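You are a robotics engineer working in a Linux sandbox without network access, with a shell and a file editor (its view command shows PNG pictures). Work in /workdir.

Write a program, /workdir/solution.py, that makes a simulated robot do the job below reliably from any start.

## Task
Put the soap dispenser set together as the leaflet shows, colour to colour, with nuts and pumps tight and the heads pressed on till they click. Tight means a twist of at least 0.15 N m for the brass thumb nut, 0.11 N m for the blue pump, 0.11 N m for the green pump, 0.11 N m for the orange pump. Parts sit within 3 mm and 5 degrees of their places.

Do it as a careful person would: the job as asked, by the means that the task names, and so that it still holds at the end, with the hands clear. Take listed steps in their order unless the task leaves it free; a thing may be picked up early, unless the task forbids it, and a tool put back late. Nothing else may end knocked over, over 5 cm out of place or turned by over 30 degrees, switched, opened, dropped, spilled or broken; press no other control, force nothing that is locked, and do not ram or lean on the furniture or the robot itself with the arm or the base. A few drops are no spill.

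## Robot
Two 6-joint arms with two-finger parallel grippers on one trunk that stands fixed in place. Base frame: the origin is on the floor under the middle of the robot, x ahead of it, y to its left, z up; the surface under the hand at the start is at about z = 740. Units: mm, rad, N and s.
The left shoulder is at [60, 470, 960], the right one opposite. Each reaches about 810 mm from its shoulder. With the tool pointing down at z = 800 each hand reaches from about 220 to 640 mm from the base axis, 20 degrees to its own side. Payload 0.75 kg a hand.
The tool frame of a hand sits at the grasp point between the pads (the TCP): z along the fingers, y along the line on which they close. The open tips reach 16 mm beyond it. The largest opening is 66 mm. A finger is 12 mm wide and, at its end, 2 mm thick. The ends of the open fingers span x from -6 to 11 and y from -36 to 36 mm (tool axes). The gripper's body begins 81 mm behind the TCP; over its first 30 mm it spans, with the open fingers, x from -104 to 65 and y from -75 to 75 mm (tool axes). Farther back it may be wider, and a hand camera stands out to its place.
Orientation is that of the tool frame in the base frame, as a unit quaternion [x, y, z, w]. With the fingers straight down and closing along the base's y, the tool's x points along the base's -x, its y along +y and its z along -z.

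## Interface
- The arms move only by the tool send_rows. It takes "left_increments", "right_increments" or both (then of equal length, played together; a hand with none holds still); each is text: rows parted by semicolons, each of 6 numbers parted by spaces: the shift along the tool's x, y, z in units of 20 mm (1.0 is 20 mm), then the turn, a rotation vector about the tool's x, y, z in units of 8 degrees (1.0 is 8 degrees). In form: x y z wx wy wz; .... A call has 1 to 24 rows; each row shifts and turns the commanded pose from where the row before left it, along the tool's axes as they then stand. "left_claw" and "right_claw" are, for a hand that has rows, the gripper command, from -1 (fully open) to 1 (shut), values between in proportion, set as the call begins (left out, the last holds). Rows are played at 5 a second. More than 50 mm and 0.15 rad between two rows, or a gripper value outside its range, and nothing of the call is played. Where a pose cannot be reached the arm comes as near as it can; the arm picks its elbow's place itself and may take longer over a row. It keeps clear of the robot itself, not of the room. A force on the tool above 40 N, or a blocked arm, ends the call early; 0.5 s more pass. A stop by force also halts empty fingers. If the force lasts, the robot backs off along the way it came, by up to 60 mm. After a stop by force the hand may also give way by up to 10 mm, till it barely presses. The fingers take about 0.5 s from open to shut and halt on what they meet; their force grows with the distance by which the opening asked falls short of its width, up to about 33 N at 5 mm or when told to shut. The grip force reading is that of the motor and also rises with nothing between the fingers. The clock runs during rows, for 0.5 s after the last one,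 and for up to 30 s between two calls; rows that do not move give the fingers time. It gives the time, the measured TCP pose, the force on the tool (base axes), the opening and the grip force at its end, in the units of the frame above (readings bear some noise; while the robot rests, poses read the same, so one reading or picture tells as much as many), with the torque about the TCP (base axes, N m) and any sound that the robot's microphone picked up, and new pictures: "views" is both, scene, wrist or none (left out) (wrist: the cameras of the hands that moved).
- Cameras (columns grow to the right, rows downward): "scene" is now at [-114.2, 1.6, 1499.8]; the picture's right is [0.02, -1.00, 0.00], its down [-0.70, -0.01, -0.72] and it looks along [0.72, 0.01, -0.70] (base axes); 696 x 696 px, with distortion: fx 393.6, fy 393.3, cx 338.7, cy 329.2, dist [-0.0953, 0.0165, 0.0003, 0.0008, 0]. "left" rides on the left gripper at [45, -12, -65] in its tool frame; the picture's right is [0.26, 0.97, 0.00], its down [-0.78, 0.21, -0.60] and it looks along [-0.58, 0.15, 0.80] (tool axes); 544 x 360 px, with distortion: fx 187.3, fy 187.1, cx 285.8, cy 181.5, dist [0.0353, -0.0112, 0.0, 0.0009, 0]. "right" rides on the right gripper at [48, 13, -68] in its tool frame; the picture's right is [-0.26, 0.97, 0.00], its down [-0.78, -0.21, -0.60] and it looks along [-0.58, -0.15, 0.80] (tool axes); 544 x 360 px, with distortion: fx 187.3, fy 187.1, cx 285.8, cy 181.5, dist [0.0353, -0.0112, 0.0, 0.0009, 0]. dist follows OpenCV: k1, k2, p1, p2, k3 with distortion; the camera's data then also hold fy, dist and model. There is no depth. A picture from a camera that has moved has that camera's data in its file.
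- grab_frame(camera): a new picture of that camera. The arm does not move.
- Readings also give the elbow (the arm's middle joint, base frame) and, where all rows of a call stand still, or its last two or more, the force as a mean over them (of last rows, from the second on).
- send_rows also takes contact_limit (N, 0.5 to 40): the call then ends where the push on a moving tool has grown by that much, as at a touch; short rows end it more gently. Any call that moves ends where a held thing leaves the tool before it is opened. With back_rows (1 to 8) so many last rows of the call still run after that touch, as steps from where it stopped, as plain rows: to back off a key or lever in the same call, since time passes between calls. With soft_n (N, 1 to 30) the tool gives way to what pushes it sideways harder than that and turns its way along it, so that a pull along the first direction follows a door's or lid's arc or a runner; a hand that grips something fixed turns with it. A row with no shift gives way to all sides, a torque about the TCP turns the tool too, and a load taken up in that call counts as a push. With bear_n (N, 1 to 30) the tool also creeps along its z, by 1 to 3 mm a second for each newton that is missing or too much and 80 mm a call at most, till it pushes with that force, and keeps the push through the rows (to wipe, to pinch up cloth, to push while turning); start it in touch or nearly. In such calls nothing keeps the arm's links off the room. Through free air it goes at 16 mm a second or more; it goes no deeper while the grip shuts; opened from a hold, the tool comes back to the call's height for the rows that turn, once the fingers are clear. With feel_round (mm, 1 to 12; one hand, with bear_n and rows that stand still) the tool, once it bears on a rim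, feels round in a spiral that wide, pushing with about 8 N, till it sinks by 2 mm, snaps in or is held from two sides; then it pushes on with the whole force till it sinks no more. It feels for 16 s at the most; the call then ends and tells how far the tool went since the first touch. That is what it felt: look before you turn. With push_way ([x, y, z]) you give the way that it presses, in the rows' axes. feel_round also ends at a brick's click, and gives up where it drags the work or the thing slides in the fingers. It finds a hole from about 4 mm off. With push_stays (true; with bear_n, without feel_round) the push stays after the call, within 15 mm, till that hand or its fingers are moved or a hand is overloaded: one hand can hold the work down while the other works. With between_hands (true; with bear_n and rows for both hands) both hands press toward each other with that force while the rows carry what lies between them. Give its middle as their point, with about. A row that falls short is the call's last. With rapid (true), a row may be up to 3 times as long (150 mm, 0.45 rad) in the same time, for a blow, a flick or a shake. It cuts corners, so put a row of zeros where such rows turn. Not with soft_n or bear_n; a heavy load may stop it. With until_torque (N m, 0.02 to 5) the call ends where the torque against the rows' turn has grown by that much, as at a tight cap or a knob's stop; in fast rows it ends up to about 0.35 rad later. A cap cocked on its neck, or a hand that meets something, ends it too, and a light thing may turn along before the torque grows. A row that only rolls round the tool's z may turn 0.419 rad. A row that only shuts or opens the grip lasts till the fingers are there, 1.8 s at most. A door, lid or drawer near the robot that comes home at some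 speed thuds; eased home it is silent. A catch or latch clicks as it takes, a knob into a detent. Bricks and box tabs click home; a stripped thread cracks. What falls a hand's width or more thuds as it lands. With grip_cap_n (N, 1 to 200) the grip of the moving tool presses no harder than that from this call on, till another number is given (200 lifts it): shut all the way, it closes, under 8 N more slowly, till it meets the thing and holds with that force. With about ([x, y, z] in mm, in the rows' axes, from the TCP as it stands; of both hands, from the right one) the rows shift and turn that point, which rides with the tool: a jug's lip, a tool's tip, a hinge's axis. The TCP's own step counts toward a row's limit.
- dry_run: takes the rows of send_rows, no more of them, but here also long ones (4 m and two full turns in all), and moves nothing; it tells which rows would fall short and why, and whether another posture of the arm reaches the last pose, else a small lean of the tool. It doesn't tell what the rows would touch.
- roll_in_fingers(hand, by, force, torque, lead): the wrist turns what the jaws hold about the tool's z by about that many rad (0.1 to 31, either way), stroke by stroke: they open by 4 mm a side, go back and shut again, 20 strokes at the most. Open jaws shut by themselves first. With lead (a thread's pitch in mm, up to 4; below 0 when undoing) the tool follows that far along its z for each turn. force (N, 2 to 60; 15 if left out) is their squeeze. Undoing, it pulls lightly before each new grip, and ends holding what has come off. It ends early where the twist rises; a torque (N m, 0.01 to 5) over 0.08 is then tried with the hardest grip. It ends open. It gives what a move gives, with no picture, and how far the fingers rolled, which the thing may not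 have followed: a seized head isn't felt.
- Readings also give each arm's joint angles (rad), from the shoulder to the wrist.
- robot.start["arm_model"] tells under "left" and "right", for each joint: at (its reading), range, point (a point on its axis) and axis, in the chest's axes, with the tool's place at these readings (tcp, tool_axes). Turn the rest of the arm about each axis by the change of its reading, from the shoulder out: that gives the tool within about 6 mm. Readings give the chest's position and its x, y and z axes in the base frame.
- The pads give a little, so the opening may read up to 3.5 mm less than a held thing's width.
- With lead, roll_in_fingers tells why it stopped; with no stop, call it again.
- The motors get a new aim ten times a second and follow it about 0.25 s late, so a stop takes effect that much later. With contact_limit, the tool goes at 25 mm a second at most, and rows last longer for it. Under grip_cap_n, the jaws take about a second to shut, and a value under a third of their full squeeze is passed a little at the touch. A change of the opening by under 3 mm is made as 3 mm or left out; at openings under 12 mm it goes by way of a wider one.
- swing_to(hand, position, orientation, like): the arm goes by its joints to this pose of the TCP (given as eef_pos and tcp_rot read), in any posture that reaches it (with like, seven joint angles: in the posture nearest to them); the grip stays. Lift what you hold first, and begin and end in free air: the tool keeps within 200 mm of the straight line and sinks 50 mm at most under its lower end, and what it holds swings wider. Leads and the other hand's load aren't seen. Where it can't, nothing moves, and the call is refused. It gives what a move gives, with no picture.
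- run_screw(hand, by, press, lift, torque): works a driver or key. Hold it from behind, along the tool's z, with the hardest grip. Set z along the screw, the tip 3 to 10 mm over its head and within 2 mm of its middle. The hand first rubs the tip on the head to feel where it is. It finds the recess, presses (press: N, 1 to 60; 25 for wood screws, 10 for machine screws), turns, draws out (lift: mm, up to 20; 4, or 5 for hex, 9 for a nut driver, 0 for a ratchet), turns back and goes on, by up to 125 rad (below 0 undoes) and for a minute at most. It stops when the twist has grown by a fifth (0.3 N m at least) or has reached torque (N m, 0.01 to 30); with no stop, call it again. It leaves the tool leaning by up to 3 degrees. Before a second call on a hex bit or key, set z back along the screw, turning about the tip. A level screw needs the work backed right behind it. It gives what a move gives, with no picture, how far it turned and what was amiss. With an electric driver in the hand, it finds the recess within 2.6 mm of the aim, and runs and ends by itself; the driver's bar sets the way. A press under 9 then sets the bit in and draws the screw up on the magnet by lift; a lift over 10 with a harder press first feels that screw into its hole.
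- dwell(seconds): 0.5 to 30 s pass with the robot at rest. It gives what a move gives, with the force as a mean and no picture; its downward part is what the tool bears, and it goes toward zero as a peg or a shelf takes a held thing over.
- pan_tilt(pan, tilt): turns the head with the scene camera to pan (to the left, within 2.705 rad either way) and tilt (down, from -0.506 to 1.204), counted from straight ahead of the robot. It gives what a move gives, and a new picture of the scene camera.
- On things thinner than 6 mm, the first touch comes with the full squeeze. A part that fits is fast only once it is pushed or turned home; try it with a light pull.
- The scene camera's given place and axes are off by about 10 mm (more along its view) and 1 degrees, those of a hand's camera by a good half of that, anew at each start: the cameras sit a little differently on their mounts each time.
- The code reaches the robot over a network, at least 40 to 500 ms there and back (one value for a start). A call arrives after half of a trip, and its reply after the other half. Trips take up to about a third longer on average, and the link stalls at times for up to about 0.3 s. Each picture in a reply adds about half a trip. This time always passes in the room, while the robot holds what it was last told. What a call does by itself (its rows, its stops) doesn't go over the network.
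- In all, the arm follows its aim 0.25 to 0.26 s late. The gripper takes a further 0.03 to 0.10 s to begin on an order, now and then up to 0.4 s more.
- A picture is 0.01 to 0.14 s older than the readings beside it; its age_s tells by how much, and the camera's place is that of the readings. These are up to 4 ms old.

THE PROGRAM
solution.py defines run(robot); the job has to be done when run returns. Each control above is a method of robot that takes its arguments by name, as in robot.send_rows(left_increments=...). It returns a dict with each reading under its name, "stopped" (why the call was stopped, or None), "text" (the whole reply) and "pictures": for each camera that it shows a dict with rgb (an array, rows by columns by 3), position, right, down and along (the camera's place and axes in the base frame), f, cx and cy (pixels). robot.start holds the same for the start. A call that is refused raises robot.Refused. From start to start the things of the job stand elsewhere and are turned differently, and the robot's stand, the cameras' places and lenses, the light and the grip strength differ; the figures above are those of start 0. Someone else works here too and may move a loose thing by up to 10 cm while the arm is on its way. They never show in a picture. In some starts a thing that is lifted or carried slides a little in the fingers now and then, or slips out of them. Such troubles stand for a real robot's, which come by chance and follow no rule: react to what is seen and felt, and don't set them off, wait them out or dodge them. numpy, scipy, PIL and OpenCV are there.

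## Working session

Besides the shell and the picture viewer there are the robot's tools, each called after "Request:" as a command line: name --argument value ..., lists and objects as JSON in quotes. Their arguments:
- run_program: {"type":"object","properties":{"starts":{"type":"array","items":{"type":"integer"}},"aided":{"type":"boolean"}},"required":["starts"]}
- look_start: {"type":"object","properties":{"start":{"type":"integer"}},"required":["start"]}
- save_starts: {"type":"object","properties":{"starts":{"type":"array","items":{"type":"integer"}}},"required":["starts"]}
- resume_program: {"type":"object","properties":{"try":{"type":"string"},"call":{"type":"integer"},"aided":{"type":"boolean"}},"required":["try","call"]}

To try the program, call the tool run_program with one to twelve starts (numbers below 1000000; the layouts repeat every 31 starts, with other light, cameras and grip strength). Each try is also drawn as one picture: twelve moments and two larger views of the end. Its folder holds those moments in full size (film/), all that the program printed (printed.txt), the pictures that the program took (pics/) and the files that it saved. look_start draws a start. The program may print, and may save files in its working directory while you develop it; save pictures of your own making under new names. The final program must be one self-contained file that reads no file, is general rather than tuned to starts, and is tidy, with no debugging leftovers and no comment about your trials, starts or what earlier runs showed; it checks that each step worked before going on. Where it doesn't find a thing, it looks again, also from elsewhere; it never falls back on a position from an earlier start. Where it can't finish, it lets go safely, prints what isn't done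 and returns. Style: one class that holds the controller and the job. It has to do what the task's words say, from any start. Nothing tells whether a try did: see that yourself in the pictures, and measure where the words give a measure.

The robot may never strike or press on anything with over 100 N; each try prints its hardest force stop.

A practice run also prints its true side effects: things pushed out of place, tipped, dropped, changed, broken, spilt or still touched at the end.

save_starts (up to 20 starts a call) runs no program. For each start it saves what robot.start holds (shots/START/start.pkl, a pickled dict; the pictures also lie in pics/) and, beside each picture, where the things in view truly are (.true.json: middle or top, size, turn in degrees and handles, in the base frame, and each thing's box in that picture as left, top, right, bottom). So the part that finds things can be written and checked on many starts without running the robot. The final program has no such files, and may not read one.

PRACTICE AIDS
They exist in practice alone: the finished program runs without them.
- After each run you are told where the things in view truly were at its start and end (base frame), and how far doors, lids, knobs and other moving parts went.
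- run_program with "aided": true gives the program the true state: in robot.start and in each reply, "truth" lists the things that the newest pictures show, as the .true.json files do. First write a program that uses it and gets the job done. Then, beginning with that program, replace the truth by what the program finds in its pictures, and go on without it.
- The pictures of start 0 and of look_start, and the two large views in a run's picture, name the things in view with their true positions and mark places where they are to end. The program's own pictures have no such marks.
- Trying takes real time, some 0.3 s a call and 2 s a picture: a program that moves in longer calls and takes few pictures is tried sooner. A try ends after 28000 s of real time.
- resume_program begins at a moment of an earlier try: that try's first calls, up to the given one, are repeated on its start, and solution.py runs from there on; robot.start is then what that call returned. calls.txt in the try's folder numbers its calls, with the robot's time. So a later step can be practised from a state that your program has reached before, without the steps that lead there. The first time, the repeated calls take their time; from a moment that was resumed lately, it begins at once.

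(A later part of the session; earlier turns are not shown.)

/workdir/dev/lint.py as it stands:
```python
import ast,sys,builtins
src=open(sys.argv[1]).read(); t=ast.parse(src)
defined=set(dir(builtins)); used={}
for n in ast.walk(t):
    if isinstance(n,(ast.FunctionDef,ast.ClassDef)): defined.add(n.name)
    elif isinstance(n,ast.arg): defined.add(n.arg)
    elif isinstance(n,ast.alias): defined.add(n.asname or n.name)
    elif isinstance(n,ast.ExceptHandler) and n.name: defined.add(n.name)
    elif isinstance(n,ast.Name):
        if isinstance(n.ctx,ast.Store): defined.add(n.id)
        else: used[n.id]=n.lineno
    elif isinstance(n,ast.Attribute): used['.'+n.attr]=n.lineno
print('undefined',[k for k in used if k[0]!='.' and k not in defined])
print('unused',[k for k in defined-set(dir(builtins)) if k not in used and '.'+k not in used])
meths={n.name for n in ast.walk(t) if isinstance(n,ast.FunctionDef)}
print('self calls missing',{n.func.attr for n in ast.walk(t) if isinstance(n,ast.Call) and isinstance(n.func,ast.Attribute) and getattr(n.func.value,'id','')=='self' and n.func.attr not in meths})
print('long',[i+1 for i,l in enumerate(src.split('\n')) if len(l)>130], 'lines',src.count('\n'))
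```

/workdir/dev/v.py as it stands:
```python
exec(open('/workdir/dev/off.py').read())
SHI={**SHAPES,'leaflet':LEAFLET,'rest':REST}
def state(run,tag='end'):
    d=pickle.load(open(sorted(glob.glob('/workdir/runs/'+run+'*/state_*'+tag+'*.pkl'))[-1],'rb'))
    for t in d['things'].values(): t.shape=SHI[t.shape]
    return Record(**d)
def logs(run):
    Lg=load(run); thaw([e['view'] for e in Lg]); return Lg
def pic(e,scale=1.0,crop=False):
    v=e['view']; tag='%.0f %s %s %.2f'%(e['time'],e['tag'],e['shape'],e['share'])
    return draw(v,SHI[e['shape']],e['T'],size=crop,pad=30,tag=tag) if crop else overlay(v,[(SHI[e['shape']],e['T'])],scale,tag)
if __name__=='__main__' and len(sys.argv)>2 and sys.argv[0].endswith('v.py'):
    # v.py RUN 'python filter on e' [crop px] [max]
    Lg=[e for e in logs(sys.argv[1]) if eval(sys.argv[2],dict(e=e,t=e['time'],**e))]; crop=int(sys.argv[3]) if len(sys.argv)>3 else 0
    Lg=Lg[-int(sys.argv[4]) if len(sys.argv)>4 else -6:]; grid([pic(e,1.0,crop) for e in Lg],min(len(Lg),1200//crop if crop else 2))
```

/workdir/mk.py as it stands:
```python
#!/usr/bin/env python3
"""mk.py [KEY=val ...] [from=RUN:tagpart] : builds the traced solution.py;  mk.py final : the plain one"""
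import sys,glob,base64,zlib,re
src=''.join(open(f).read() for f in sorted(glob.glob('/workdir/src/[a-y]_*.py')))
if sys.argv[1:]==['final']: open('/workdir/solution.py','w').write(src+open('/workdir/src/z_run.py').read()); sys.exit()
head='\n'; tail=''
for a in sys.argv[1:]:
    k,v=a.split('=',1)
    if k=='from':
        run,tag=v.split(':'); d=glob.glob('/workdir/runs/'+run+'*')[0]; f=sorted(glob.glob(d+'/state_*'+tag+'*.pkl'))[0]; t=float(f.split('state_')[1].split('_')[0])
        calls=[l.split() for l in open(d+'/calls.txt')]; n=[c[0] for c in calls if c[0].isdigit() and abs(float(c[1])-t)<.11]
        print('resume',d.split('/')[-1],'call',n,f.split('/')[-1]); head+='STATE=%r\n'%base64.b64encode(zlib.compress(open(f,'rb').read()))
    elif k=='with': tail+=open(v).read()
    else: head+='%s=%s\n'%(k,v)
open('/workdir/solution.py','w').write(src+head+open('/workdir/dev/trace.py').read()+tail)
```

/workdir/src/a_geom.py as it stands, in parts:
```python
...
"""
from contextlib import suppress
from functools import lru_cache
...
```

```bash
cd /workdir && cat src/c_vision.py src/c_wsearch.py
```

```text
# ----------------------------------------------------------------- pictures

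CHROMA = {"blue": (-0.75, -0.25, 1.0), "green": (-1.2, 1.6, -0.55), "orange": (1.0, -0.6, -0.4),
          "brass": (0.4, 0.6, -1.0), "wood": (1.0, 0.0, -1.0), "white": (0.33, 0.33, 0.33),
          "metal": (0.33, 0.33, 0.33), "dark": (-0.33, -0.33, -0.33)}
HUES = {"blue": (200, 240, 0.45), "green": (105, 165, 0.33), "orange": (8, 29, 0.62),
        "brass": (36, 56, 0.55), "wood": (22, 42, 0.25)}
WORKSPACE = ((480, 30), (290, 660))


def new_view(picture, T, near=True):
    """A picture with its lens and pose; colours are scaled so that the table is grey 128."""
    rgb = picture["rgb"].astype(np.float32)
    pixels = rgb[::3, ::3].reshape(-1, 3)
    light = pixels.mean(1)
    pixels = pixels[light > 0.7 * np.percentile(light, 85)]
    return Record(rgb=rgb * (128 / np.median(pixels, 0)), T=T, lens=np.array(picture["dist"], float),
                  K=np.array([[picture["f"], 0, picture["cx"]], [0, picture["fy"], picture["cy"]], [0, 0, 1]]),
                  hidden=np.zeros(rgb.shape[:2], np.uint8), layers={}, near=near)


def camera_pose(view, offset, mount):
    return forward(view.hand, view.joints + offset) @ mount


def layer(view, colour):
    """A picture that is high inside things of a colour."""
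    if colour not in view.layers:
        view.layers[colour] = view.rgb @ np.array(CHROMA[colour], np.float32)
    return view.layers[colour]


def colour_mask(view, colour):
    if ("mask", colour) not in view.layers:
        if "hsv" not in view.layers:
            view.layers["hsv"] = cv2.cvtColor(cv2.GaussianBlur(view.rgb, (0, 0), 0.6), cv2.COLOR_RGB2HSV)
        hue, saturation, value = cv2.split(view.layers["hsv"])
        low, high, vivid = HUES[colour]
        view.layers["mask", colour] = ((hue > low) & (hue < high) & (saturation > vivid)
                                       & (saturation * value > 20)).astype(np.uint8)
    return view.layers["mask", colour]


def project(view, points, T=None):
    """Pixels of points that are given in the frame T (the base frame if left out)."""
    seen = apply(inverse(view.T) if T is None else inverse(view.T) @ T, points)
    return to_pixels(view, seen)


def to_pixels(view, seen):
    depth = np.maximum(seen[..., 2], 1e-2)
    x, y = seen[..., 0] / depth, seen[..., 1] / depth
    k1, k2, p1, p2 = view.lens[:4]
    r = np.minimum(x * x + y * y, 3.6)
    gain = 1 + k1 * r + k2 * r * r + p1 * 2 * np.clip(y, -2, 2) + p2 * 2 * np.clip(x, -2, 2)
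    return np.stack([view.K[0, 0] * (x * gain + p2 * r) + view.K[0, 2],
                     view.K[1, 1] * (y * gain + p1 * r) + view.K[1, 2]], -1).clip(-9000, 9000)


def on_level(view, pixel, height):
    """Where the ray through a pixel meets a level plane; None if it looks above it."""
    x, y = cv2.undistortPoints(np.array([[pixel]], float), view.K, view.lens)[0, 0]
    ray = view.T[:3, :3] @ [x, y, 1]
    scale = (height - view.T[2, 3]) / ray[2]
    return view.T[:3, 3] + scale * ray if scale > 0 else None


def sample(image, pixels, order=1):
    return map_coordinates(image, [pixels[..., 1], pixels[..., 0]], order=order, mode="nearest")


def in_sight(view, pixels, border=3):
    height, width = view.hidden.shape
    return ((pixels > border).all(-1) & (pixels < [width - 1 - border, height - 1 - border]).all(-1)
            & (sample(view.hidden, pixels, 0) == 0))


def paint(image, view, pieces, T, value=1, origin=(0, 0)):
    """Fills the outlines of pieces into an image whose corner lies at a pixel of the view."""
    relative = inverse(view.T) @ T
    for piece in pieces:
        points = piece.corners
        if piece.radius > 25:
            points = np.vstack([points, along_edges(piece.start, piece.end, 4.0)[0]])
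        seen = apply(relative, points)
        seen = seen[seen[:, 2] > 3]
        if len(seen) > 2:
            outline = cv2.convexHull(((to_pixels(view, seen) - origin) * 16).astype(np.int32))
            cv2.fillConvexPoly(image, outline, value, shift=4)
    return image


def unobstructed(view, points, blockers, margin=1.0):
    """Which points of the base frame the camera sees past these things."""
    free = np.ones(len(points), bool)
    for thing in blockers:
        back = inverse(thing.T)
        eye, local = apply(back, view.T[:3, 3]), apply(back, points)
        for piece in thing.shape.pieces:
            free &= ~pierces(piece, eye, local, 0.995, margin)
    return free


def outline(view, shape, T, blockers=(), spacing=2.5):
    """The visible outline of a shape: points in its frame, their outward normals in the picture, colours."""
    eye = apply(inverse(T), view.T[:3, 3])
    found = [(np.zeros((0, 3)),) * 3 + (np.zeros(0, object),)]
    for piece in shape.pieces:
        rim = (piece.near[:, :3] @ eye + piece.near[:, 3] > 0) != (piece.far[:, :3] @ eye + piece.far[:, 3] > 0)
        if piece.colour is None or not rim.any():
            continue
        step = spacing * max(np.linalg.norm(piece.centre - eye), 60) / view.K[0, 0]
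        points, edge = along_edges(piece.start[rim], piece.end[rim], step)
        across = unit(np.cross((piece.end - piece.start)[rim][edge], points - eye))
        across *= np.sign((across * (points - piece.centre)).sum(1))[:, None]
        keep = distance_to(shape.blank, points) > 0 if shape.blank else np.ones(len(points), bool)
        for other in shape.pieces:
            if other is not piece:
                alike = other.colour == piece.colour
                keep &= ~pierces(other, eye, points, *((9.0, -0.05) if alike else (0.998, 0.3)))
        found.append((points[keep], (piece.end - piece.start)[rim][edge][keep], across[keep],
                      np.full(keep.sum(), piece.colour, object)))
    for x, y, z, radius in shape.holes:
        if unit(eye - (x, y, z))[2] * (1 if z else -1) < 0.2:
            continue
        across = ring(1, 1, 0, sides=int(8 + 1.5 * radius))
        found.append(((x, y, z) + radius * across, np.cross(UP, across), across, np.full(len(across), "metal", object)))
    points, tangents, across, colours = (np.concatenate(part) for part in zip(*found))
    pixels = project(view, points, T)
    normals = unit((project(view, points + 0.2 * unit(tangents), T) - pixels) @ [[0, 1], [-1, 0]])
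    normals *= np.sign((normals * (project(view, points + 0.2 * across, T) - pixels)).sum(1))[:, None]
    keep = in_sight(view, pixels) & (apply(inverse(view.T) @ T, points)[:, 2] > 10)
    keep[keep] = unobstructed(view, apply(T, points[keep]), blockers)
    return points[keep], pixels[keep], normals[keep], colours[keep]


def match_edges(view, shape, T, reach, blockers=()):
    """Pairs the outline with the nearest fitting edges of the picture, up to reach pixels away."""
    points, pixels, normals, colours = outline(view, shape, T, blockers)
    steps = np.arange(-reach - 1.5, reach + 1.6, 0.5)
    lines = pixels[:, None] + steps[:, None] * normals[:, None]
    sideways = (normals @ [[0, 1], [-1, 0]])[:, None]
    fall = np.zeros((len(points), len(steps) - 4))
    for colour in set(colours):
        mine = colours == colour
        profile = sum(sample(layer(view, colour), lines[mine] + k * sideways[mine]) for k in (-0.8, 0, 0.8)) / 3
        drop = profile[:, :-4] - profile[:, 4:]
        if colour == "dark":
            drop *= profile[:, :-4] > -75
        fall[mine] = np.abs(drop) if colour == "metal" else drop
    steps = steps[2:-2]
    peak = (fall[:, 1:-1] >= fall[:, :-2]) & (fall[:, 1:-1] > fall[:, 2:])
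    best = 1 + np.argmax(peak * fall[:, 1:-1] * (1 - 0.6 * (steps[1:-1] / (reach + 0.5)) ** 2), 1)
    row = np.arange(len(best))
    before, top, after = fall[row, best - 1], fall[row, best], fall[row, best + 1]
    offset = steps[best] + 0.25 * np.clip((before - after) / (before - 2 * top + after - 1e-9), -1, 1)
    edges = pixels + offset[:, None] * normals
    weight = np.clip((top - 5) / 15, 0, 1) * peak[row, best - 1] * in_sight(view, edges)
    return Record(view=view, points=points, normals=normals, edges=edges, weight=weight,
                  offset=offset, colours=colours)


def edge_gaps(match, relative, swell=0.0):
    """Weighted pixel gaps between matched edges and the outline at a pose in the camera's frame."""
    pixels = to_pixels(match.view, apply(relative, match.points))
    return match.weight * (((pixels - match.edges) * match.normals).sum(1) + swell)


def robust_fit(gaps, guess, mean, spread, tolerance, rounds=3):
    """Gauss-Newton on pixel gaps with a prior; outliers count less."""
    x = np.array(guess, float)
    for _ in range(rounds):
        r = gaps(x)
        J = np.stack([(gaps(x + 1e-3 * step) - r) / 1e-3 for step in np.diag(spread)], 1)
        w = 1.5 / (1 + (r / tolerance) ** 2) ** 2 / max(tolerance, 0.8) ** 2
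        normal = J.T @ (J * w[:, None]) + np.eye(len(x))
        x -= spread * np.linalg.solve(normal, J.T @ (w * r) + (x - mean) / spread)
    return x


def fit_shape(views, shape, place, spread, reaches=(6, 4, 3, 2), blockers=(), swell=(0.0, 0.8)):
    """Fits the pose place(x) of a shape to pictures; x is near zero, within about its spread.

    Blur and shading move all edges in or out a little. That swell, given as mean and spread in pixels,
    is fitted too, so that it isn't taken for a change of distance.
    """
    spread = np.r_[spread, swell[1]]
    x = mean = np.r_[np.zeros(len(spread) - 1), swell[0]]
    for reach in reaches:
        matches = [match_edges(view, shape, place(x[:-1]), reach, blockers) for view in views]
        backs = [inverse(view.T) for view in views]

        def gaps(values):
            T = place(values[:-1])
            return np.concatenate([edge_gaps(m, back @ T, values[-1]) for m, back in zip(matches, backs)])

        x = robust_fit(gaps, x, mean, spread, 0.35 * reach + 0.3)
    hits = np.concatenate([m.weight * (np.abs(m.offset - np.clip(x[-1], -0.7, 0.7)) < 1.2) for m in matches])
    expected = max(len(hits) + 10, (shape.high - shape.low).max() / 4)
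    return Record(T=place(x[:-1]), x=x[:-1], swell=x[-1], share=hits.sum() / expected,
                  absent=hits.sum() < 0.2 * (len(hits) - 25))


def match_fingers(views, mount):
    """The open fingers' edges in a blend of views, in which all that lies behind them is blurred away."""
    blend = Record(**vars(views[0]))
    blend.rgb = np.sort([view.rgb for view in views], 0)[2 * len(views) // 3]
    blend.hidden, blend.layers, blend.T = np.zeros_like(blend.hidden), {}, mount
    paint(blend.hidden, blend, [box((-17, 18), (side * 34, side * 58), (-32, -15), None) for side in (1, -1)], np.eye(4))
    fit = fit_shape([blend], finger_ends(OPEN), lambda x: pose(None, x), (5, 5, 5), (24, 12, 6, 3, 2))
    return match_edges(blend, finger_ends(OPEN), fit.T, 2)


def level_grid(centre, reach, height, cell):
    """Points of a level plane around a centre, as rows along x and columns along y."""
    xs, ys = (middle + np.arange(-half, half + 1, cell) for middle, half in zip(centre, reach))
    return np.stack(np.broadcast_arrays(xs[:, None], ys, height), -1)


def from_above(view, image, grid):
    """An image of a view as it lies on a level grid, and how well the camera sees each point."""
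    seen = apply(inverse(view.T), grid)
    pixels = to_pixels(view, seen).astype(np.float32)
    free = cv2.remap(1 - view.hidden, pixels, None, cv2.INTER_NEAREST) * (seen[..., 2] > 20)
    sharpness = np.clip(2.5 - np.linalg.norm(seen, axis=-1) / view.K[0, 0] / 2.0, 0, 1) if view.near else 1.0
    return cv2.remap(image, pixels, None, cv2.INTER_LINEAR), cv2.erode(free, None) * np.float32(sharpness)


def peaks(score, count, apart):
    """Rows and columns of the highest places of a map."""
    score = score.copy()
    for _ in range(count):
        row, column = np.unravel_index(score.argmax(), score.shape)
        yield row, column
        score[max(row - apart, 0):row + apart + 1, max(column - apart, 0):column + apart + 1] = -np.inf


def plate_guesses(views, shape, height, centre, reach, count=4, cell=4.0):
    """Likely poses of a long flat thing, from the edges that the views show at the levels of its plates."""
    plates = [piece for piece in shape.pieces if piece.half[0] > 15 and piece.half[1] > 50]
    maps = []
    for plate in plates:
        grid = level_grid(centre, np.add(reach, 170), height + plate.centre[2] + plate.half[2], cell)
        total, seen = 0, 0.7
        for view in views:
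            image, weight = from_above(view, cv2.GaussianBlur(layer(view, "white"), (0, 0), 0.8), grid)
            slope = (cv2.Sobel(image, -1, 0, 1) + 1j * cv2.Sobel(image, -1, 1, 0)) / 8
            total, seen = total + weight * slope ** 2 / (np.abs(slope) ** 2 + 9), seen + weight
        maps.append(total / seen)
    headings = np.radians(np.arange(-90, 90, 2.5))
    u, v = np.mgrid[-168:169:cell, -168:169:cell]
    scores = np.zeros((len(headings),) + grid.shape[:2], np.float32)
    for score, angle in zip(scores, headings):
        x, y = np.abs(u * np.cos(angle) + v * np.sin(angle)), np.abs(v * np.cos(angle) - u * np.sin(angle))
        for plate, edges in zip(plates, maps):
            sides = np.exp(-((x - plate.half[0]) / cell) ** 2) * (y < plate.half[1])
            ends = np.exp(-((y - plate.half[1]) / cell) ** 2) * (x < plate.half[0])
            score += cv2.filter2D((edges * np.exp(-2j * angle)).real.astype(np.float32), -1,
                                  (sides - 2 * ends).astype(np.float32), borderType=cv2.BORDER_CONSTANT)
    best = np.where((np.abs(grid[..., :2] - centre) <= reach).all(-1), scores.max(0), -1e6)
    return [pose(rot_z(headings[scores[:, i, j].argmax()]), (*grid[i, j, :2], height))
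            for i, j in peaks(best, count, 3)]


def best_views(views, point, count):
    """The nearest views that show a point."""
    showing = [view for view in views if apply(inverse(view.T), point)[2] > 10
               and in_sight(view, project(view, point[None]), 8)[0]]
    return sorted(showing, key=lambda view: np.linalg.norm(view.T[:3, 3] - point))[:count]


def fit_level(views, shape, T, spread=(8, 8, 0.3, 0.06), **options):
    """Fits the place and heading of a thing that stands level."""
    return fit_shape(views, shape, lambda x: nudged(T, np.r_[x[:3], 0, 0, x[3]]), spread, **options)


def find_plate(views, shape, height, centre, reach, blockers=()):
    fits = []
    for T in plate_guesses(views, shape, height, centre, reach):
        chosen = best_views(views, apply(T, shape.pieces[0].centre), 6) or views[:1]
        fits.append(fit_level(chosen, shape, T, blockers=blockers))
    return max(fits, key=lambda fit: fit.share)


def find_leaflet(views, stand):
    """The leaflet leans behind the stand; where it isn't seen, that space is kept clear all the same."""
    usual = stand @ pose(None, (170, 0, 0))
    views = sorted(views, key=lambda view: -len(outline(view, LEAFLET, usual)[0]))[:8:2]
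    reaches = (12, 7, 4, 2) if views[0].near else (6, 4, 2)
    best = max((fit_level(views, LEAFLET, stand @ pose(None, (x, y, 0)), (20, 20, 0.3, 0.1), reaches=reaches)
                for x in range(115, 270, 25) for y in range(-140, 141, 28)), key=lambda fit: fit.share)
    return best.T if best.share > 0.4 else usual


def ground(things, point):
    """The height of the table, or of a low plate on it, under a point."""
    tops = [TABLE]
    for thing in things:
        local = apply(inverse(thing.T), point)
        tops += [thing.T[2, 3] + piece.centre[2] + piece.half[2] for piece in thing.shape.pieces
                 if piece.half[:2].min() > 15 and piece.centre[2] < 20 and thing.shape.kind not in RESTING
                 and (np.abs(local - piece.centre)[:2] < piece.half[:2]).all() and piece.half[2] < 20]
    return max(tops)


def unexplained(view, colour, things):
    """The pixels of a colour that no known thing accounts for, and the pixels that can't tell."""
    known, screened = np.zeros_like(view.hidden), np.zeros_like(view.hidden)
    for thing in things:
        if thing.shape.colour == colour or thing.shape.kind == "stand":
            paint(known, view, thing.shape.coloured, thing.T)
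        elif thing.shape.high[2] > 100 and thing.shape is not LEAFLET:
            paint(screened, view, [piece for piece in thing.shape.pieces if piece.centre[2] > 20], thing.T)
    known = cv2.dilate(known, np.ones((5, 5), np.uint8)) | view.hidden
    mask = colour_mask(view, colour) & (1 - known)
    return mask, known | (screened & (1 - mask))


def colour_spots(views, masks, height, centre, reach, count):
    """Places on a level plane that show a colour in most of the views."""
    grid = level_grid(centre, reach, height, 3.0)
    total, seen = 0, 0.6
    for view, (mask, known) in zip(views, masks):
        image, weight = from_above(view, np.dstack([mask, 1 - known]).astype(np.float32), grid)
        total, seen = total + weight * image[..., 0], seen + weight * image[..., 1]
    score = cv2.GaussianBlur(total / seen, (0, 0), 2.0)
    return [grid[i, j] for i, j in peaks(score, count, 8) if score[i, j] > max(0.06, 0.2 * score.max())]


def overlap(view, mask, known, shape, T):
    """How well a pose's coloured outline covers the pixels near it, and the shift that would centre it on them."""
    middle = apply(T, shape.middle)
    scale = view.K[0, 0] / apply(inverse(view.T), middle)[2]
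    pixel, half = project(view, middle), int(scale * (shape.coloured[0].radius + 22)) + 3
    corner = np.maximum(pixel.astype(int) - half, 0)
    window = np.s_[corner[1]:int(pixel[1]) + half, corner[0]:int(pixel[0]) + half]
    seen, free = mask[window], 1 - known[window]
    drawn = paint(np.zeros_like(seen), view, shape.coloured, T, origin=corner)
    if not seen.any() or not (drawn & free).any():
        return 0.0, np.zeros(3)
    shift = np.mean(np.nonzero(seen), 1) - np.mean(np.nonzero(drawn & free), 1)
    shift = np.clip(shift, -7 * scale, 7 * scale)
    drawn = np.roll(drawn, shift.round().astype(int), (0, 1)) & free
    moved = on_level(view, pixel + shift[::-1], middle[2])
    return (drawn & seen).sum() / (drawn | seen).sum(), np.zeros(3) if moved is None else moved - middle


def tube_contrast(views, poses):
    """For each pose of a pump, how much brighter the views are along its tube than beside it."""
    line = np.array([(0, y, z) for y in (0, 6, -6) for z in range(-95, -20, 5)])
    points = np.array([apply(T, line) for T in poses])
    ridges = []
    for view in views:
        pixels = project(view, points)
        tube, left, right = np.split(sample(layer(view, "white"), pixels), 3, 1)
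        ridges.append(np.clip((tube - np.maximum(left, right)) / 20, 0, 1) * in_sight(view, pixels[:, :tube.shape[1]]))
    return np.mean(ridges, (0, 2))


def fit_part(views, shape, T, spread=None, **options):
    """Fits the whole pose of a part, turning it about its middle; without a spread it rests on something."""
    spread = spread or ((4, 4, 3, 0.06, 0.06, 0.2) if shape.kind == "pump" else (4, 4, 0.8, 0.008, 0.008, 0.2))
    middle = pose(None, shape.middle)
    return fit_shape(views, shape, lambda x: nudged(T @ middle, x) @ inverse(middle), spread, **options)


def fit_grip(view, shape, tool, grip, swell, blockers):
    """Fits a held part near the grip that it had; the fit says if it has turned or slid since.

    The first fit of a grip, which has no swell yet, allows for more of a turn, since the fingers right the part.
    """
    def fit_from(guess, shift, turn):
        start = inverse(pose(None, PAD)) @ grip
        fit = fit_shape([view], shape, lambda x: tool @ pose(None, PAD) @ to_pose(x + guess) @ start,
                        np.repeat([shift, turn], 3), (12, 8, 5, 3, 2)[shift == 1:], blockers, swell or (0.0, 0.8))
        fit.slid = shift > 1
        return fit

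    steady = fit_from(np.zeros(6), 1, 0.01 if swell else 0.025)
    guesses = [np.zeros(6)]
    moved = np.linalg.norm(steady.x[:3]) > 2.5 or np.linalg.norm(steady.x[3:]) > 0.07
    if moved or steady.share < 0.55:
        guesses += [size * way for way in np.diag([5, 0, 5, 0.2, 0, 0.2]) if way.any() for size in (1, -1, 2, -2)]
        guesses += [turn * np.eye(6)[4] for turn in np.arange(-0.6, 0.61, 0.075)]
    fits = [fit_from(guess, 4, 0.1) for guess in guesses]
    best = max(fits, key=lambda fit: fit.share + 0.05 * (fit is fits[0]))
    return best if best.share > steady.share + 0.15 else fits[0] if moved else steady


def part_guesses(views, masks, shape, rest, spot, floor):
    """The headings that best explain the colour at a spot, for a part that rests in a given way."""
    upright = abs(rest[2, 2]) > 0.99
    span = {"nut": 1, "bottle": 180}.get(shape.kind, 360) if upright else 360
    poses = [pose(rot_z(turn)) @ rest for turn in np.radians(np.arange(0, span, 4 if shape.kind == "pump" else 20))]
    poses = [shifted(T, np.r_[(spot - apply(T, shape.middle))[:2], floor]) for T in poses]
    bonus = tube_contrast(views, poses) if shape.kind == "pump" else np.zeros(len(poses))
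    guesses = []
    for k in np.argsort(-bonus)[:18]:
        covers, shifts = zip(*(overlap(view, *mask, shape, poses[k]) for view, mask in zip(views, masks)))
        guesses.append((np.mean(covers) + bonus[k], shifted(poses[k], np.average(shifts, 0, np.add(covers, 0.01)))))
    guesses.sort(key=lambda guess: -guess[0])
    rivals = [guess for guess in guesses if np.linalg.norm(to_vector(inverse(guess[1]) @ guesses[0][1])[3:]) > 0.5]
    return [T for score, T in guesses[:1] + rivals[:1] if score > max(0.15, guesses[0][0] - 0.1)]


def views_of_spot(views, masks, spot, things, count=5):
    """The nearest views that show colour at a spot, with their masks; those with a clear sight come first."""
    around = spot + ring(4, 4, 0, sides=6)
    ranks = {}
    for k, view in enumerate(views):
        pixels = project(view, around)
        if (spot - view.T[:3, 3]) @ view.T[:3, 2] > 10 and (in_sight(view, pixels) * sample(masks[k][0], pixels, 0)).any():
            wide = spot + ring(18, 18, 0, sides=6)
            clear = (in_sight(view, project(view, wide)) & unobstructed(view, wide, things)).mean()
            ranks[k] = np.linalg.norm(view.T[:3, 3] - spot) * (2 - clear)
    chosen = [k for k in sorted(ranks, key=ranks.get)[:count] if ranks[k] < 2.5 * min(ranks.values())]
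    return [views[k] for k in chosen], [masks[k] for k in chosen]


def find_part(views, shape, things, centre, reach):
    """The best fit of a part that is none of the known things, scored from 0 to 1; None if no colour shows."""
    masks = [unexplained(view, shape.colour, things) for view in views]
    heights = (TABLE + 70, TABLE + 25) if shape.kind == "bottle" else (TABLE + 15,)
    fits = []
    for spot in [spot for height in heights for spot in colour_spots(views, masks, height, centre, reach, 4)]:
        near, near_masks = views_of_spot(views, masks, spot, things)
        for way, rest in enumerate(RESTING[shape.kind] if near else ()):
            for T in part_guesses(near, near_masks, shape, rest, spot, ground(things, spot)):
                fit = fit_part(near, shape, T, reaches=(5, 3, 2), blockers=things)
                if shape.kind == "bottle" and fit.share > 0.25:
                    fit = max(fit, fit_part(near, shape, fit.T, reaches=(14, 10, 7, 5, 3, 2), blockers=things),
                              key=lambda fit: fit.share)
                fit.cover = np.mean([overlap(view, *mask, shape, fit.T)[0] for view, mask in zip(near, near_masks)])
                fit.score = fit.share * np.sqrt(fit.cover) * (0.85 if way else 1.0)
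                fits.append(fit)
    return max(fits, key=lambda fit: fit.score, default=None)
```

```bash
cd /workdir && cat dev/trace.py; cat dev/t33.py; cat src/b_shapes.py
```

```text
import pickle, time, traceback, base64, zlib
np.set_printoptions(suppress=True,linewidth=200,precision=1)
_print=print; _tf=open('trace.txt','w')
def print(*a,**k):
    _print(*[('SETBACK %s'%x if isinstance(x,Exception) else x) for x in a],file=_tf,flush=True)
STATE=globals().get('STATE'); STOP=globals().get('STOP'); TRIES=globals().get('TRIES',1); SHOTS=globals().get('SHOTS',())
SHN={id(v):k for k,v in {**SHAPES,'leaflet':LEAFLET,'rest':REST}.items()}
SHI={**SHAPES,'leaflet':LEAFLET,'rest':REST}
LOG=[]; CTX=['']; FITS=[]
def tname(n):
    c,k=(n.split()+[''])[:2]
    return {'bottle':c+' dispenser bottle','nut':'brass thumb nut','head':c+' pump head'}.get(k,{'stand':'dispenser stand','rest':'bar rest'}.get(n,n))
def wrapfit(f,tag):
    def g(views,shape,*a,**k):
        fit=f(views,shape,*a,**k)
        if CTX[0]: FITS.append((tag,fit.share,fit.swell))
        if CTX[0] and ('all' in SHOTS or shape.kind in SHOTS or (fit.share<.4 and CTX[0]!='near')):
            v=views if tag=='grip' else views[-1]; c=Record(**vars(v)); c.layers={}; c.match=None; c.rgb=v.rgb.clip(0,255).round().astype('uint8')
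            LOG.append(dict(tag=tag,ctx=CTX[0],view=c,shape=SHN.get(id(shape),'stand'),T=fit.T,share=fit.share,args=[x for x in a if isinstance(x,np.ndarray)],time=CTX[1]))
        return fit
    return g
fit_grip=wrapfit(fit_grip,'grip'); _fit_part=fit_part
class Stop(Exception): pass
class Dev(Assembler):
    def __init__(s,robot):
        super().__init__(robot); s.truth=[]; s.t0=time.time(); s.depth=0; s.calls=0
        if STATE:
            d=pickle.loads(zlib.decompress(base64.b64decode(STATE)))
            for t in d['things'].values(): t.shape=SHI[t.shape]
            vars(s).update(d)
            for t in s.things.values(): t.T[:3,:3]=Rotation.from_matrix(t.T[:3,:3]).as_matrix()
    def p(s,*a): print('%4.0f'%s.reading['time'],' '*s.depth+str(a[0]),*a[1:],flush=True)
    def note(s,r):
        if r.get('truth'): s.truth=r['truth']
        if 'time' in r:
            ex=[l for l in r['text'].split('\n') if ('leant' in l or 'heard' in l or 'touch' in l)]
            if ex: print('     !',*ex)
        return super().note(r)
    def true(s,name,near=None):
        c=[t for t in s.truth if t['name']==tname(name)]
        if not c: return None
        near=s.things[name].T[:3,3] if near is None else near
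        return min(c,key=lambda t:np.linalg.norm(np.array(t['centre'])-near))
    def err(s,name):
        t=s.true(name)
        if t is None: return '?'
        th=s.things[name]; sh=STAND if th.shape.kind=='stand' else th.shape
        return '%s l%.0f/%s'%(apply(th.T,(sh.low+sh.high)/2)-t['centre'],lean(th.T),t['tilt'])
    def rel(s,name):
        t,st=s.true(name),s.true('stand')
        if t is None or st is None: return '?'
        R=rot_z(np.radians(st['yaw']+90)); return '%s yaw %s tilt %s stand %s %s'%(R.T@(np.array(t['centre'])-st['centre'])+[0,-SEATS[name][0],63],t['yaw']-st['yaw'],t['tilt'],st['centre'][:2],st['yaw'])
    def checkpoint(s,tag):
        d={k:v for k,v in vars(s).items() if k not in('robot','reading','truth','t0','depth','calls')}
        d['things']={k:Record(**{**vars(t),'shape':SHN[id(t.shape)]}) for k,t in s.things.items()}
        pickle.dump(d,open('state_%07.1f_%s.pkl'%(s.reading['time'],tag.replace(' ','_')),'wb'))
    def measure_grip(s,hand,view):
        CTX[:]=['grip',s.reading['time']]; a=s.arms[hand]; g=a.grip; n=a.held; FITS.append(('',0,0))
        try: super().measure_grip(hand,view)
        finally:
            CTX[0]=''; d=to_vector(pose(None,-PAD)@a.grip@inverse(g)@pose(None,PAD))
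            s.p('grip %.2f/%.1f gap %.1f'%(*FITS[-1][1:],s.gap(hand)),'d',d[:3],np.degrees(d[3:]).round(),'err',s.err(n))
    def refit(s,name,views,*a,**k):
        global fit_part
        CTX[:]=['near' if name!=getattr(s,'subject','') and name!='stand' else 'refit',s.reading['time']]; fit_part=wrapfit(_fit_part,'part'); T=s.things[name].T
        try: ok=super().refit(name,views,*a,**k)
        finally: CTX[0]=''; fit_part=_fit_part
        if not getattr(s,'quiet',0) or not ok.seen: s.p('refit',name,'%.2f/%.1f'%FITS[-1][1:],'d',s.things[name].T[:3,3]-T[:3,3],'err',s.err(name))
        return ok
    def peck(s,hand,goal,*a):
        super().peck(hand,goal,*a); n=s.arms[hand].held
        s.p('peck',(s.tool(hand)@s.arms[hand].grip)[:3,3]-s.seat_of(n)[:3,3])
    def swing_round(s,hand,axis,angle,*a,**o):
        r=super().swing_round(hand,axis,angle,*a,**o)
        if 'until_torque' in o and (s.reading['stopped'] or o['until_torque']>SNUG) or not s.quiet or 0: s.p('turn %.0f/%.0f %s gap %.1f/%.0f'%(np.degrees(r),np.degrees(angle),o.get('until_torque',''),s.gap(hand),s.reading[hand+'_finger_force']),s.rel(s.subject),(s.true(s.subject.split()[0]+' bottle') or {}).get('yaw',''))
        return r
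    def attempt(s,step,*a):
        tag=step.__name__+' '+(a[0] if a and isinstance(a[0],str) else '')
        if s.things and not (s.fitted and 'keep' in tag) and not (a and a[0] in s.done): s.checkpoint(tag)
        if STOP and STOP in tag: raise Stop
        if TRIES==1: return step(*a)
        return super().attempt(step,*a)
    def search(s,name):
        try: super().search(name)
        except Setback as e:
            s.nf=getattr(s,'nf',0)+('to be found' in str(e))
            if s.nf>1: print(e); raise Stop
            raise
        s.p('found',name,s.err(name))
    def recover(s):
        s.checkpoint('recover'); super().recover()
    def survey(s):
        if not s.homes: super().survey()
    def keep_in_reach(s,name):
        if not s.fitted: super().keep_in_reach(name)
    def fit(s,name):
        if name not in s.done: super().fit(name); s.p('DONE',name,s.rel(name),'bottle',(s.true(name.split()[0]+' bottle') or {}).get('yaw',''),'real %.0f'%(time.time()-s.t0))
def mv(m): return '%s c%.0f w%d tilt%.0f e%.2f%s'%(m.hand,m.cost,m.width,180-lean(forward(m.hand,m.q)),m.q[2],' turn%.0f'%np.degrees(m.angle) if hasattr(m,'angle') else '')
def traced(name):
    f=getattr(Dev,name)
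    def g(s,*a,**k):
        s.p(name.upper(),*[x if isinstance(x,(str,int)) else mv(x) for x in a if isinstance(x,(str,int)) or hasattr(x,'cost')]); s.depth+=1
        if a and isinstance(a[0],str) and a[0] in s.things: s.subject=a[0]
        q=getattr(s,'quiet',0); s.quiet=name=='tighten'
        try: return f(s,*a,**k)
        finally: s.depth-=1; s.quiet=q
    g.__name__=name; setattr(Dev,name,g)
for n in ('peek','reach_for','seat','lay_down','tighten','press_on','face_front','search','make_way','recover','leave','press','drag','put_back'):
    if hasattr(Dev,n): traced(n)
def run(robot):
    x=Dev(robot)
    try: x.work()
    except Stop: pass
    except Exception: print(''.join(traceback.format_exc().splitlines(True)[-9:]))
    finally:
        _print(len(x.done),'done; real %.0f'%(time.time()-x.t0)); x.checkpoint('end'); pickle.dump(LOG[-150:],open('log.pkl','wb'))
exec(open('/workdir/dev/v.py').read().split("if __name__")[0])
import time
s=state('054_start74','01983.3_recover'); name='blue head'; th=s.things[name]
things=[t for n,t in s.things.items() if n!=name]
print(th.T.round(2)); print({n:t.T[:2,3].round() for n,t in s.things.items()})
tab=grasp_table('head')
for h in HANDS:
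    c,q=hold_costs(h,tab,th.T,things); ok=np.isfinite(c); print(h,ok.sum(),np.unique(tab.widths[ok]),np.sort(c)[:5].round(1))
    c,q=hold_costs(h,tab,th.T,[]); ok=np.isfinite(c); print(' free',h,ok.sum(),np.unique(tab.widths[ok]),np.sort(c)[:5].round(1))
x=Assembler.__new__(Assembler); vars(x).update(vars(s)); x.failed=[]
t=time.time(); mv=pick_moves(th.shape,th.T,x.goals(name),things,None,s.area); print(len(mv),time.time()-t)
# ------------------------------------------------------ the set and the hand

TABLE = 740.0
COLOURS = ("blue", "green", "orange")
WELLS = {"blue": 85.0, "green": 0.0, "orange": -85.0}
POSTS = (143.0, -143.0)
WELL_FLOOR, POST_TOP, STUD_TOP = 10.0, 107.0, 125.5


def shape(kind, colour, pieces, holes=(), blank=None):
    corners = np.vstack([piece.corners for piece in pieces])
    coloured = [piece for piece in pieces if piece.colour == colour]
    middle = np.average([piece.centre for piece in coloured], 0, [piece.half.prod() for piece in coloured])
    return Record(kind=kind, colour=colour, pieces=pieces, holes=holes, blank=blank, corners=corners,
                  low=corners.min(0), high=corners.max(0), coloured=coloured, middle=middle)


def bottle_shape(colour):
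    return shape("bottle", colour, [
        lathe([(0, 23, 33.7), (5, 23.3, 34.6), (56, 23.3, 34.6), (64, 22.6, 32), (72, 21.2, 28.4)], colour, sides=32),
        lathe([(72, 21.2, 28.4), (79, 19.1, 24.3), (86, 16.4, 19.3)], colour, sides=32),
        lathe([(86, 16.4, 19.3), (96, 11.2, 11.2)], colour, sides=32),
        lathe([(96, 11), (120, 11)], colour)], blank=box((-25, 25), (-22, 22), (12, 52), None))


def pump_shape(colour):
    return shape("pump", colour, [
        lathe([(0, 15), (18, 15)], colour), lathe([(18, 7.5), (26, 7.5)], colour, sides=16),
        lathe([(26, 4), (38, 4)], "white", sides=16), lathe([(-30, 2), (-18.6, 6), (0, 6)], "white", sides=16),
        lathe([(-98, 2), (-30, 2)], "white", sides=12)])


def head_shape(colour):
    spout = [(x, side * half, z) for x, half in ((8, 7.3), (35.5, 3)) for side in (1, -1) for z in (15, 21.5)]
    return shape("head", colour, [lathe([(13, 13), (21.3, 13), (23, 11.2)], colour),
                                  lathe([(0, 8), (13, 8)], colour, sides=16), convex(spout, colour)])


BOTTLES = {colour: bottle_shape(colour) for colour in COLOURS}
PUMPS = {colour: pump_shape(colour) for colour in COLOURS}
HEADS = {colour: head_shape(colour) for colour in COLOURS}
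NUT = shape("nut", "brass", [lathe([(6, 12), (17, 12)], "brass"), lathe([(0, 7.6), (6, 7.6)], "brass", sides=16)],
            [(0, 0, 17, 2.9), (0, 0, 0, 2.9)])
STAND = shape("stand", "dark", [box((-42.5, 42.5), (-160, 160), (0, 30), "dark")]
              + [lathe([(30, 6.5), (POST_TOP, 6.5)], "metal", (0, y), 16) for y in POSTS]
              + [lathe([(POST_TOP, 3), (STUD_TOP, 3)], "metal", (0, y), 12) for y in POSTS])
BAR = shape("bar", "metal", [box((-21, 21), (-158, 158), (0, 6), "metal")],
            [(0, y, 6, 13) for y in WELLS.values()] + [(0, y, 6, 3.5) for y in POSTS])
REST = shape("rest", "wood", [box((-30, 30), (y - 6, y + 6), (0, 16), "wood") for y in (110, -110)]
             + [box((-6, 6), (-104, 104), (0, 4), "wood")])
PEG_BOARD = shape("peg board", "wood", [box((-30, 30), (-100, 100), (0, 12), "wood")]
                  + [lathe([(12, 7), (24, 3)], None, (0, y), 8) for y in (-65, 0, 65)])
HOLDER = shape("holder", "metal", [box((-20, 20), (-105, 105), (105, 108), "metal"),
                                   box((-40, 40), (-105, 105), (0, 4), "metal")]
               + [box((-20, 20), (y - 2, y + 2), (4, 105), "metal") for y in (103, -103)],
               [(0, y, 108, 7) for y in (-70, 0, 70)])
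LEAFLET = shape("leaflet", "white", [convex([(x + dx, y, z) for x, z in ((0, 0), (134, 265)) for dx in (0, 2)
                                             for y in (-210, 210)], "white")])

SHAPES = {"stand": STAND, "neck bar": BAR, "peg board": PEG_BOARD, "pump holder": HOLDER,
          **{f"{colour} bottle": BOTTLES[colour] for colour in COLOURS}, "left nut": NUT, "right nut": NUT,
          **{f"{colour} pump": PUMPS[colour] for colour in COLOURS},
          **{f"{colour} head": HEADS[colour] for colour in COLOURS}}
SEATS = {"neck bar": (0, POST_TOP), "left nut": (POSTS[0], 119.5), "right nut": (POSTS[1], 119.5),
         **{f"{colour} {kind}": (WELLS[colour], z) for colour in COLOURS
            for kind, z in (("bottle", WELL_FLOOR), ("pump", 120.0), ("head", 150.5))}}
RESTING = {"bar": [pose()],
           "bottle": [pose(), pose(rot_y(np.pi / 2), (0, 0, 23.3))],
           "nut": [pose(), pose(rot_x(np.pi), (0, 0, 17)), pose(rot_y(np.pi / 2), (0, 0, 12))],
           "pump": [pose(rot_y(1.54), (0, 0, 14.8)), pose(rot_y(1.33), (0, 0, 14.6))],
           "head": [pose(), pose(rot_x(np.pi), (0, 0, 23)), pose(rot_y(0.5), (0, 0, 3.9))]
           + [pose(rot_y(0.29) @ rot_x(side * np.pi / 2), (0, 0, 13)) for side in (1, -1)]}

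PAD = np.array([3.0, 0.0, 10.0])
OPEN = 66.0
MOUNTS = {"left": to_pose([47.8, -12.2, -67.4, -0.544, -0.419, 1.263]),
          "right": to_pose([47.8, 12.7, -68.7, -0.448, -0.583, 1.760])}


@lru_cache(maxsize=None)
def stand_with(*names):
    """The stand with parts in their seats, as one shape."""
    return shape("stand", "dark", STAND.pieces + [convex(piece.corners + (0, *SEATS[name]), piece.colour)
                                                  for name in names for piece in SHAPES[name].pieces])


def finger_ends(gap):
    """The tapering ends of the fingers, as the hand's camera sees them."""
    corners = [(x, y, z) for z, xs, ys in ((16.85, (-2.2, 7.6), (0.2, 1.45)), (-30, (-17.1, 17.9), (3.8, 20.6)))
               for x in xs for y in ys]
    return shape("fingers", "dark", [convex([(x, side * (gap / 2 + y), z) for x, y, z in corners], "dark")
                                     for side in (1, -1)])


def finger_roots(gap):
    """The rest of the fingers, up to the rounded knuckles below the camera."""
    profiles = (((-22, -29), (20, -29), (27, -45), (-26, -45)),
                ((-26, -45), (27, -45), (34, -52), (35, -57), (32, -64), (-26, -64)))
    return [convex([(x - back, side * (gap / 2 + y), z) for x, z in profile for y, back in ((4.5, 0), (12, 0), (30, 7))], None)
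            for profile in profiles for side in (1, -1)]


def filled(x, y, z, radius):
    """Balls (x, y, z, radius) that fill a box."""
    axes = [np.linspace(low + radius, high - radius, max(2, int(np.ceil((high - low) / (1.4 * radius)))))
            if high - low > 2 * radius else [(low + high) / 2] for low, high in (x, y, z)]
    return [(a, b, c, 1.15 * radius) for a in axes[0] for b in axes[1] for c in axes[2]]


@lru_cache(maxsize=None)
def hand_balls(gap):
    """The gripper as balls in the tool frame."""
    balls = (filled((-38, 32), (-78, 78), (-101, -72), 14.5) + filled((44, 68), (-26, 26), (-94, -68), 12)
             + filled((-118, -40), (-26, 26), (-141, -90), 18) + filled((-42, 42), (-36, 36), (-150, -100), 24)
             + [(0, 0, -175, 36), (0, 0, -205, 36)])
    finger = filled((-28, 32), (4, 32), (-72, -34), 14)
    for z in (15.2, 12, 8.5, 4.5, 0, -5, -11, -18, -26):
        share = (16.5 - z) / 46.5
        radius = max(1.4, 0.8 + 8.5 * share)
        low, high = -2.4 - 15 * share + radius, 7.8 + 11 * share - radius
        finger += [(x, 3.6 * share + radius, z, radius) for x in np.linspace(low, high, 3)]
    return np.array(balls + [(x, side * (gap / 2 + y), z, r) for side in (1, -1) for x, y, z, r in finger])


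def part_balls(model):
    """A part as balls in its own frame."""
    balls = []
    for piece in model.pieces:
        radius = max(piece.half.min(), 3.0)
        apart = max(radius, piece.half.max() / 11)
        spans = [np.linspace(-1, 1, int(np.ceil(2 * (half - radius) / apart)) + 1) * (half - radius)
                 if half > radius + 0.5 else [0.0] for half in piece.half]
        grid = np.array([(x, y, z) for x in spans[0] for y in spans[1] for z in spans[2]])
        if piece.round and len(spans[0]) > 1:
            size = np.abs(grid[:, :2]).max(0)
            grid[:, :2] /= np.maximum(np.linalg.norm(grid[:, :2] / size, axis=1), 1)[:, None]
        balls += [(*(piece.centre + point), radius) for point in grid]
    return np.array(balls)
```

```bash
cd /workdir && sed -i 's/^from contextlib import suppress/from collections import namedtuple\nfrom contextlib import suppress/' src/a_geom.py && sed -i "s/for n in ('peek','reach_for','seat',/for n in ('peek','reach_for','seat','lower_tube',/" dev/trace.py && cat dev/v.py | head -30 && ./mk.py final && python dev/lint.py solution.py; python dev/t33.py; ./mk.py TRIES=6
```

```text
exec(open('/workdir/dev/off.py').read())
SHI={**SHAPES,'leaflet':LEAFLET,'rest':REST}
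def state(run,tag='end'):
    d=pickle.load(open(sorted(glob.glob('/workdir/runs/'+run+'*/state_*'+tag+'*.pkl'))[-1],'rb'))
    for t in d['things'].values(): t.shape=SHI[t.shape]
    return Record(**d)
def logs(run):
    Lg=load(run); thaw([e['view'] for e in Lg]); return Lg
def pic(e,scale=1.0,crop=False):
    v=e['view']; tag='%.0f %s %s %.2f'%(e['time'],e['tag'],e['shape'],e['share'])
    return draw(v,SHI[e['shape']],e['T'],size=crop,pad=30,tag=tag) if crop else overlay(v,[(SHI[e['shape']],e['T'])],scale,tag)
if __name__=='__main__' and len(sys.argv)>2 and sys.argv[0].endswith('v.py'):
    # v.py RUN 'python filter on e' [crop px] [max]
    Lg=[e for e in logs(sys.argv[1]) if eval(sys.argv[2],dict(e=e,t=e['time'],**e))]; crop=int(sys.argv[3]) if len(sys.argv)>3 else 0
    Lg=Lg[-int(sys.argv[4]) if len(sys.argv)>4 else -6:]; grid([pic(e,1.0,crop) for e in Lg],min(len(Lg),1200//crop if crop else 2))
undefined []
unused ['_', 'run', '__init__']
self calls missing set()
long [1879] lines 2341
[[ -0.18  -0.06  -0.98 356.2 ]
 [ -0.94  -0.28   0.19 108.61]
 [ -0.28   0.96  -0.   752.84]
 [  0.     0.     0.     1.  ]]
{'stand': array([467.,  93.]), 'leaflet': array([703., 139.]), 'neck bar': array([466.,  92.]), 'peg board': array([ 308., -159.]), 'pump holder': array([ 454., -241.]), 'blue bottle': array([465., 180.]), 'green bottle': array([467.,  92.]), 'orange bottle': array([466.,   9.]), 'left nut': array([464., 237.]), 'right nut': array([468., -51.]), 'blue pump': array([465., 178.]), 'green pump': array([464.,  93.]), 'orange pump': array([467.,   8.]), 'blue head': array([356., 109.]), 'green head': array([ 282., -307.]), 'orange head': array([ 299., -357.]), 'rest': array([278., 121.])}
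left 4 [ 6 48] [3.  3.1 3.2 3.3 inf]
 free left 12 [ 6 16 48] [1.9 1.9 2.  2.  3. ]
right 0 [] [inf inf inf inf inf]
 free right 0 [] [inf inf inf inf inf]
3 5.2866246700286865
```

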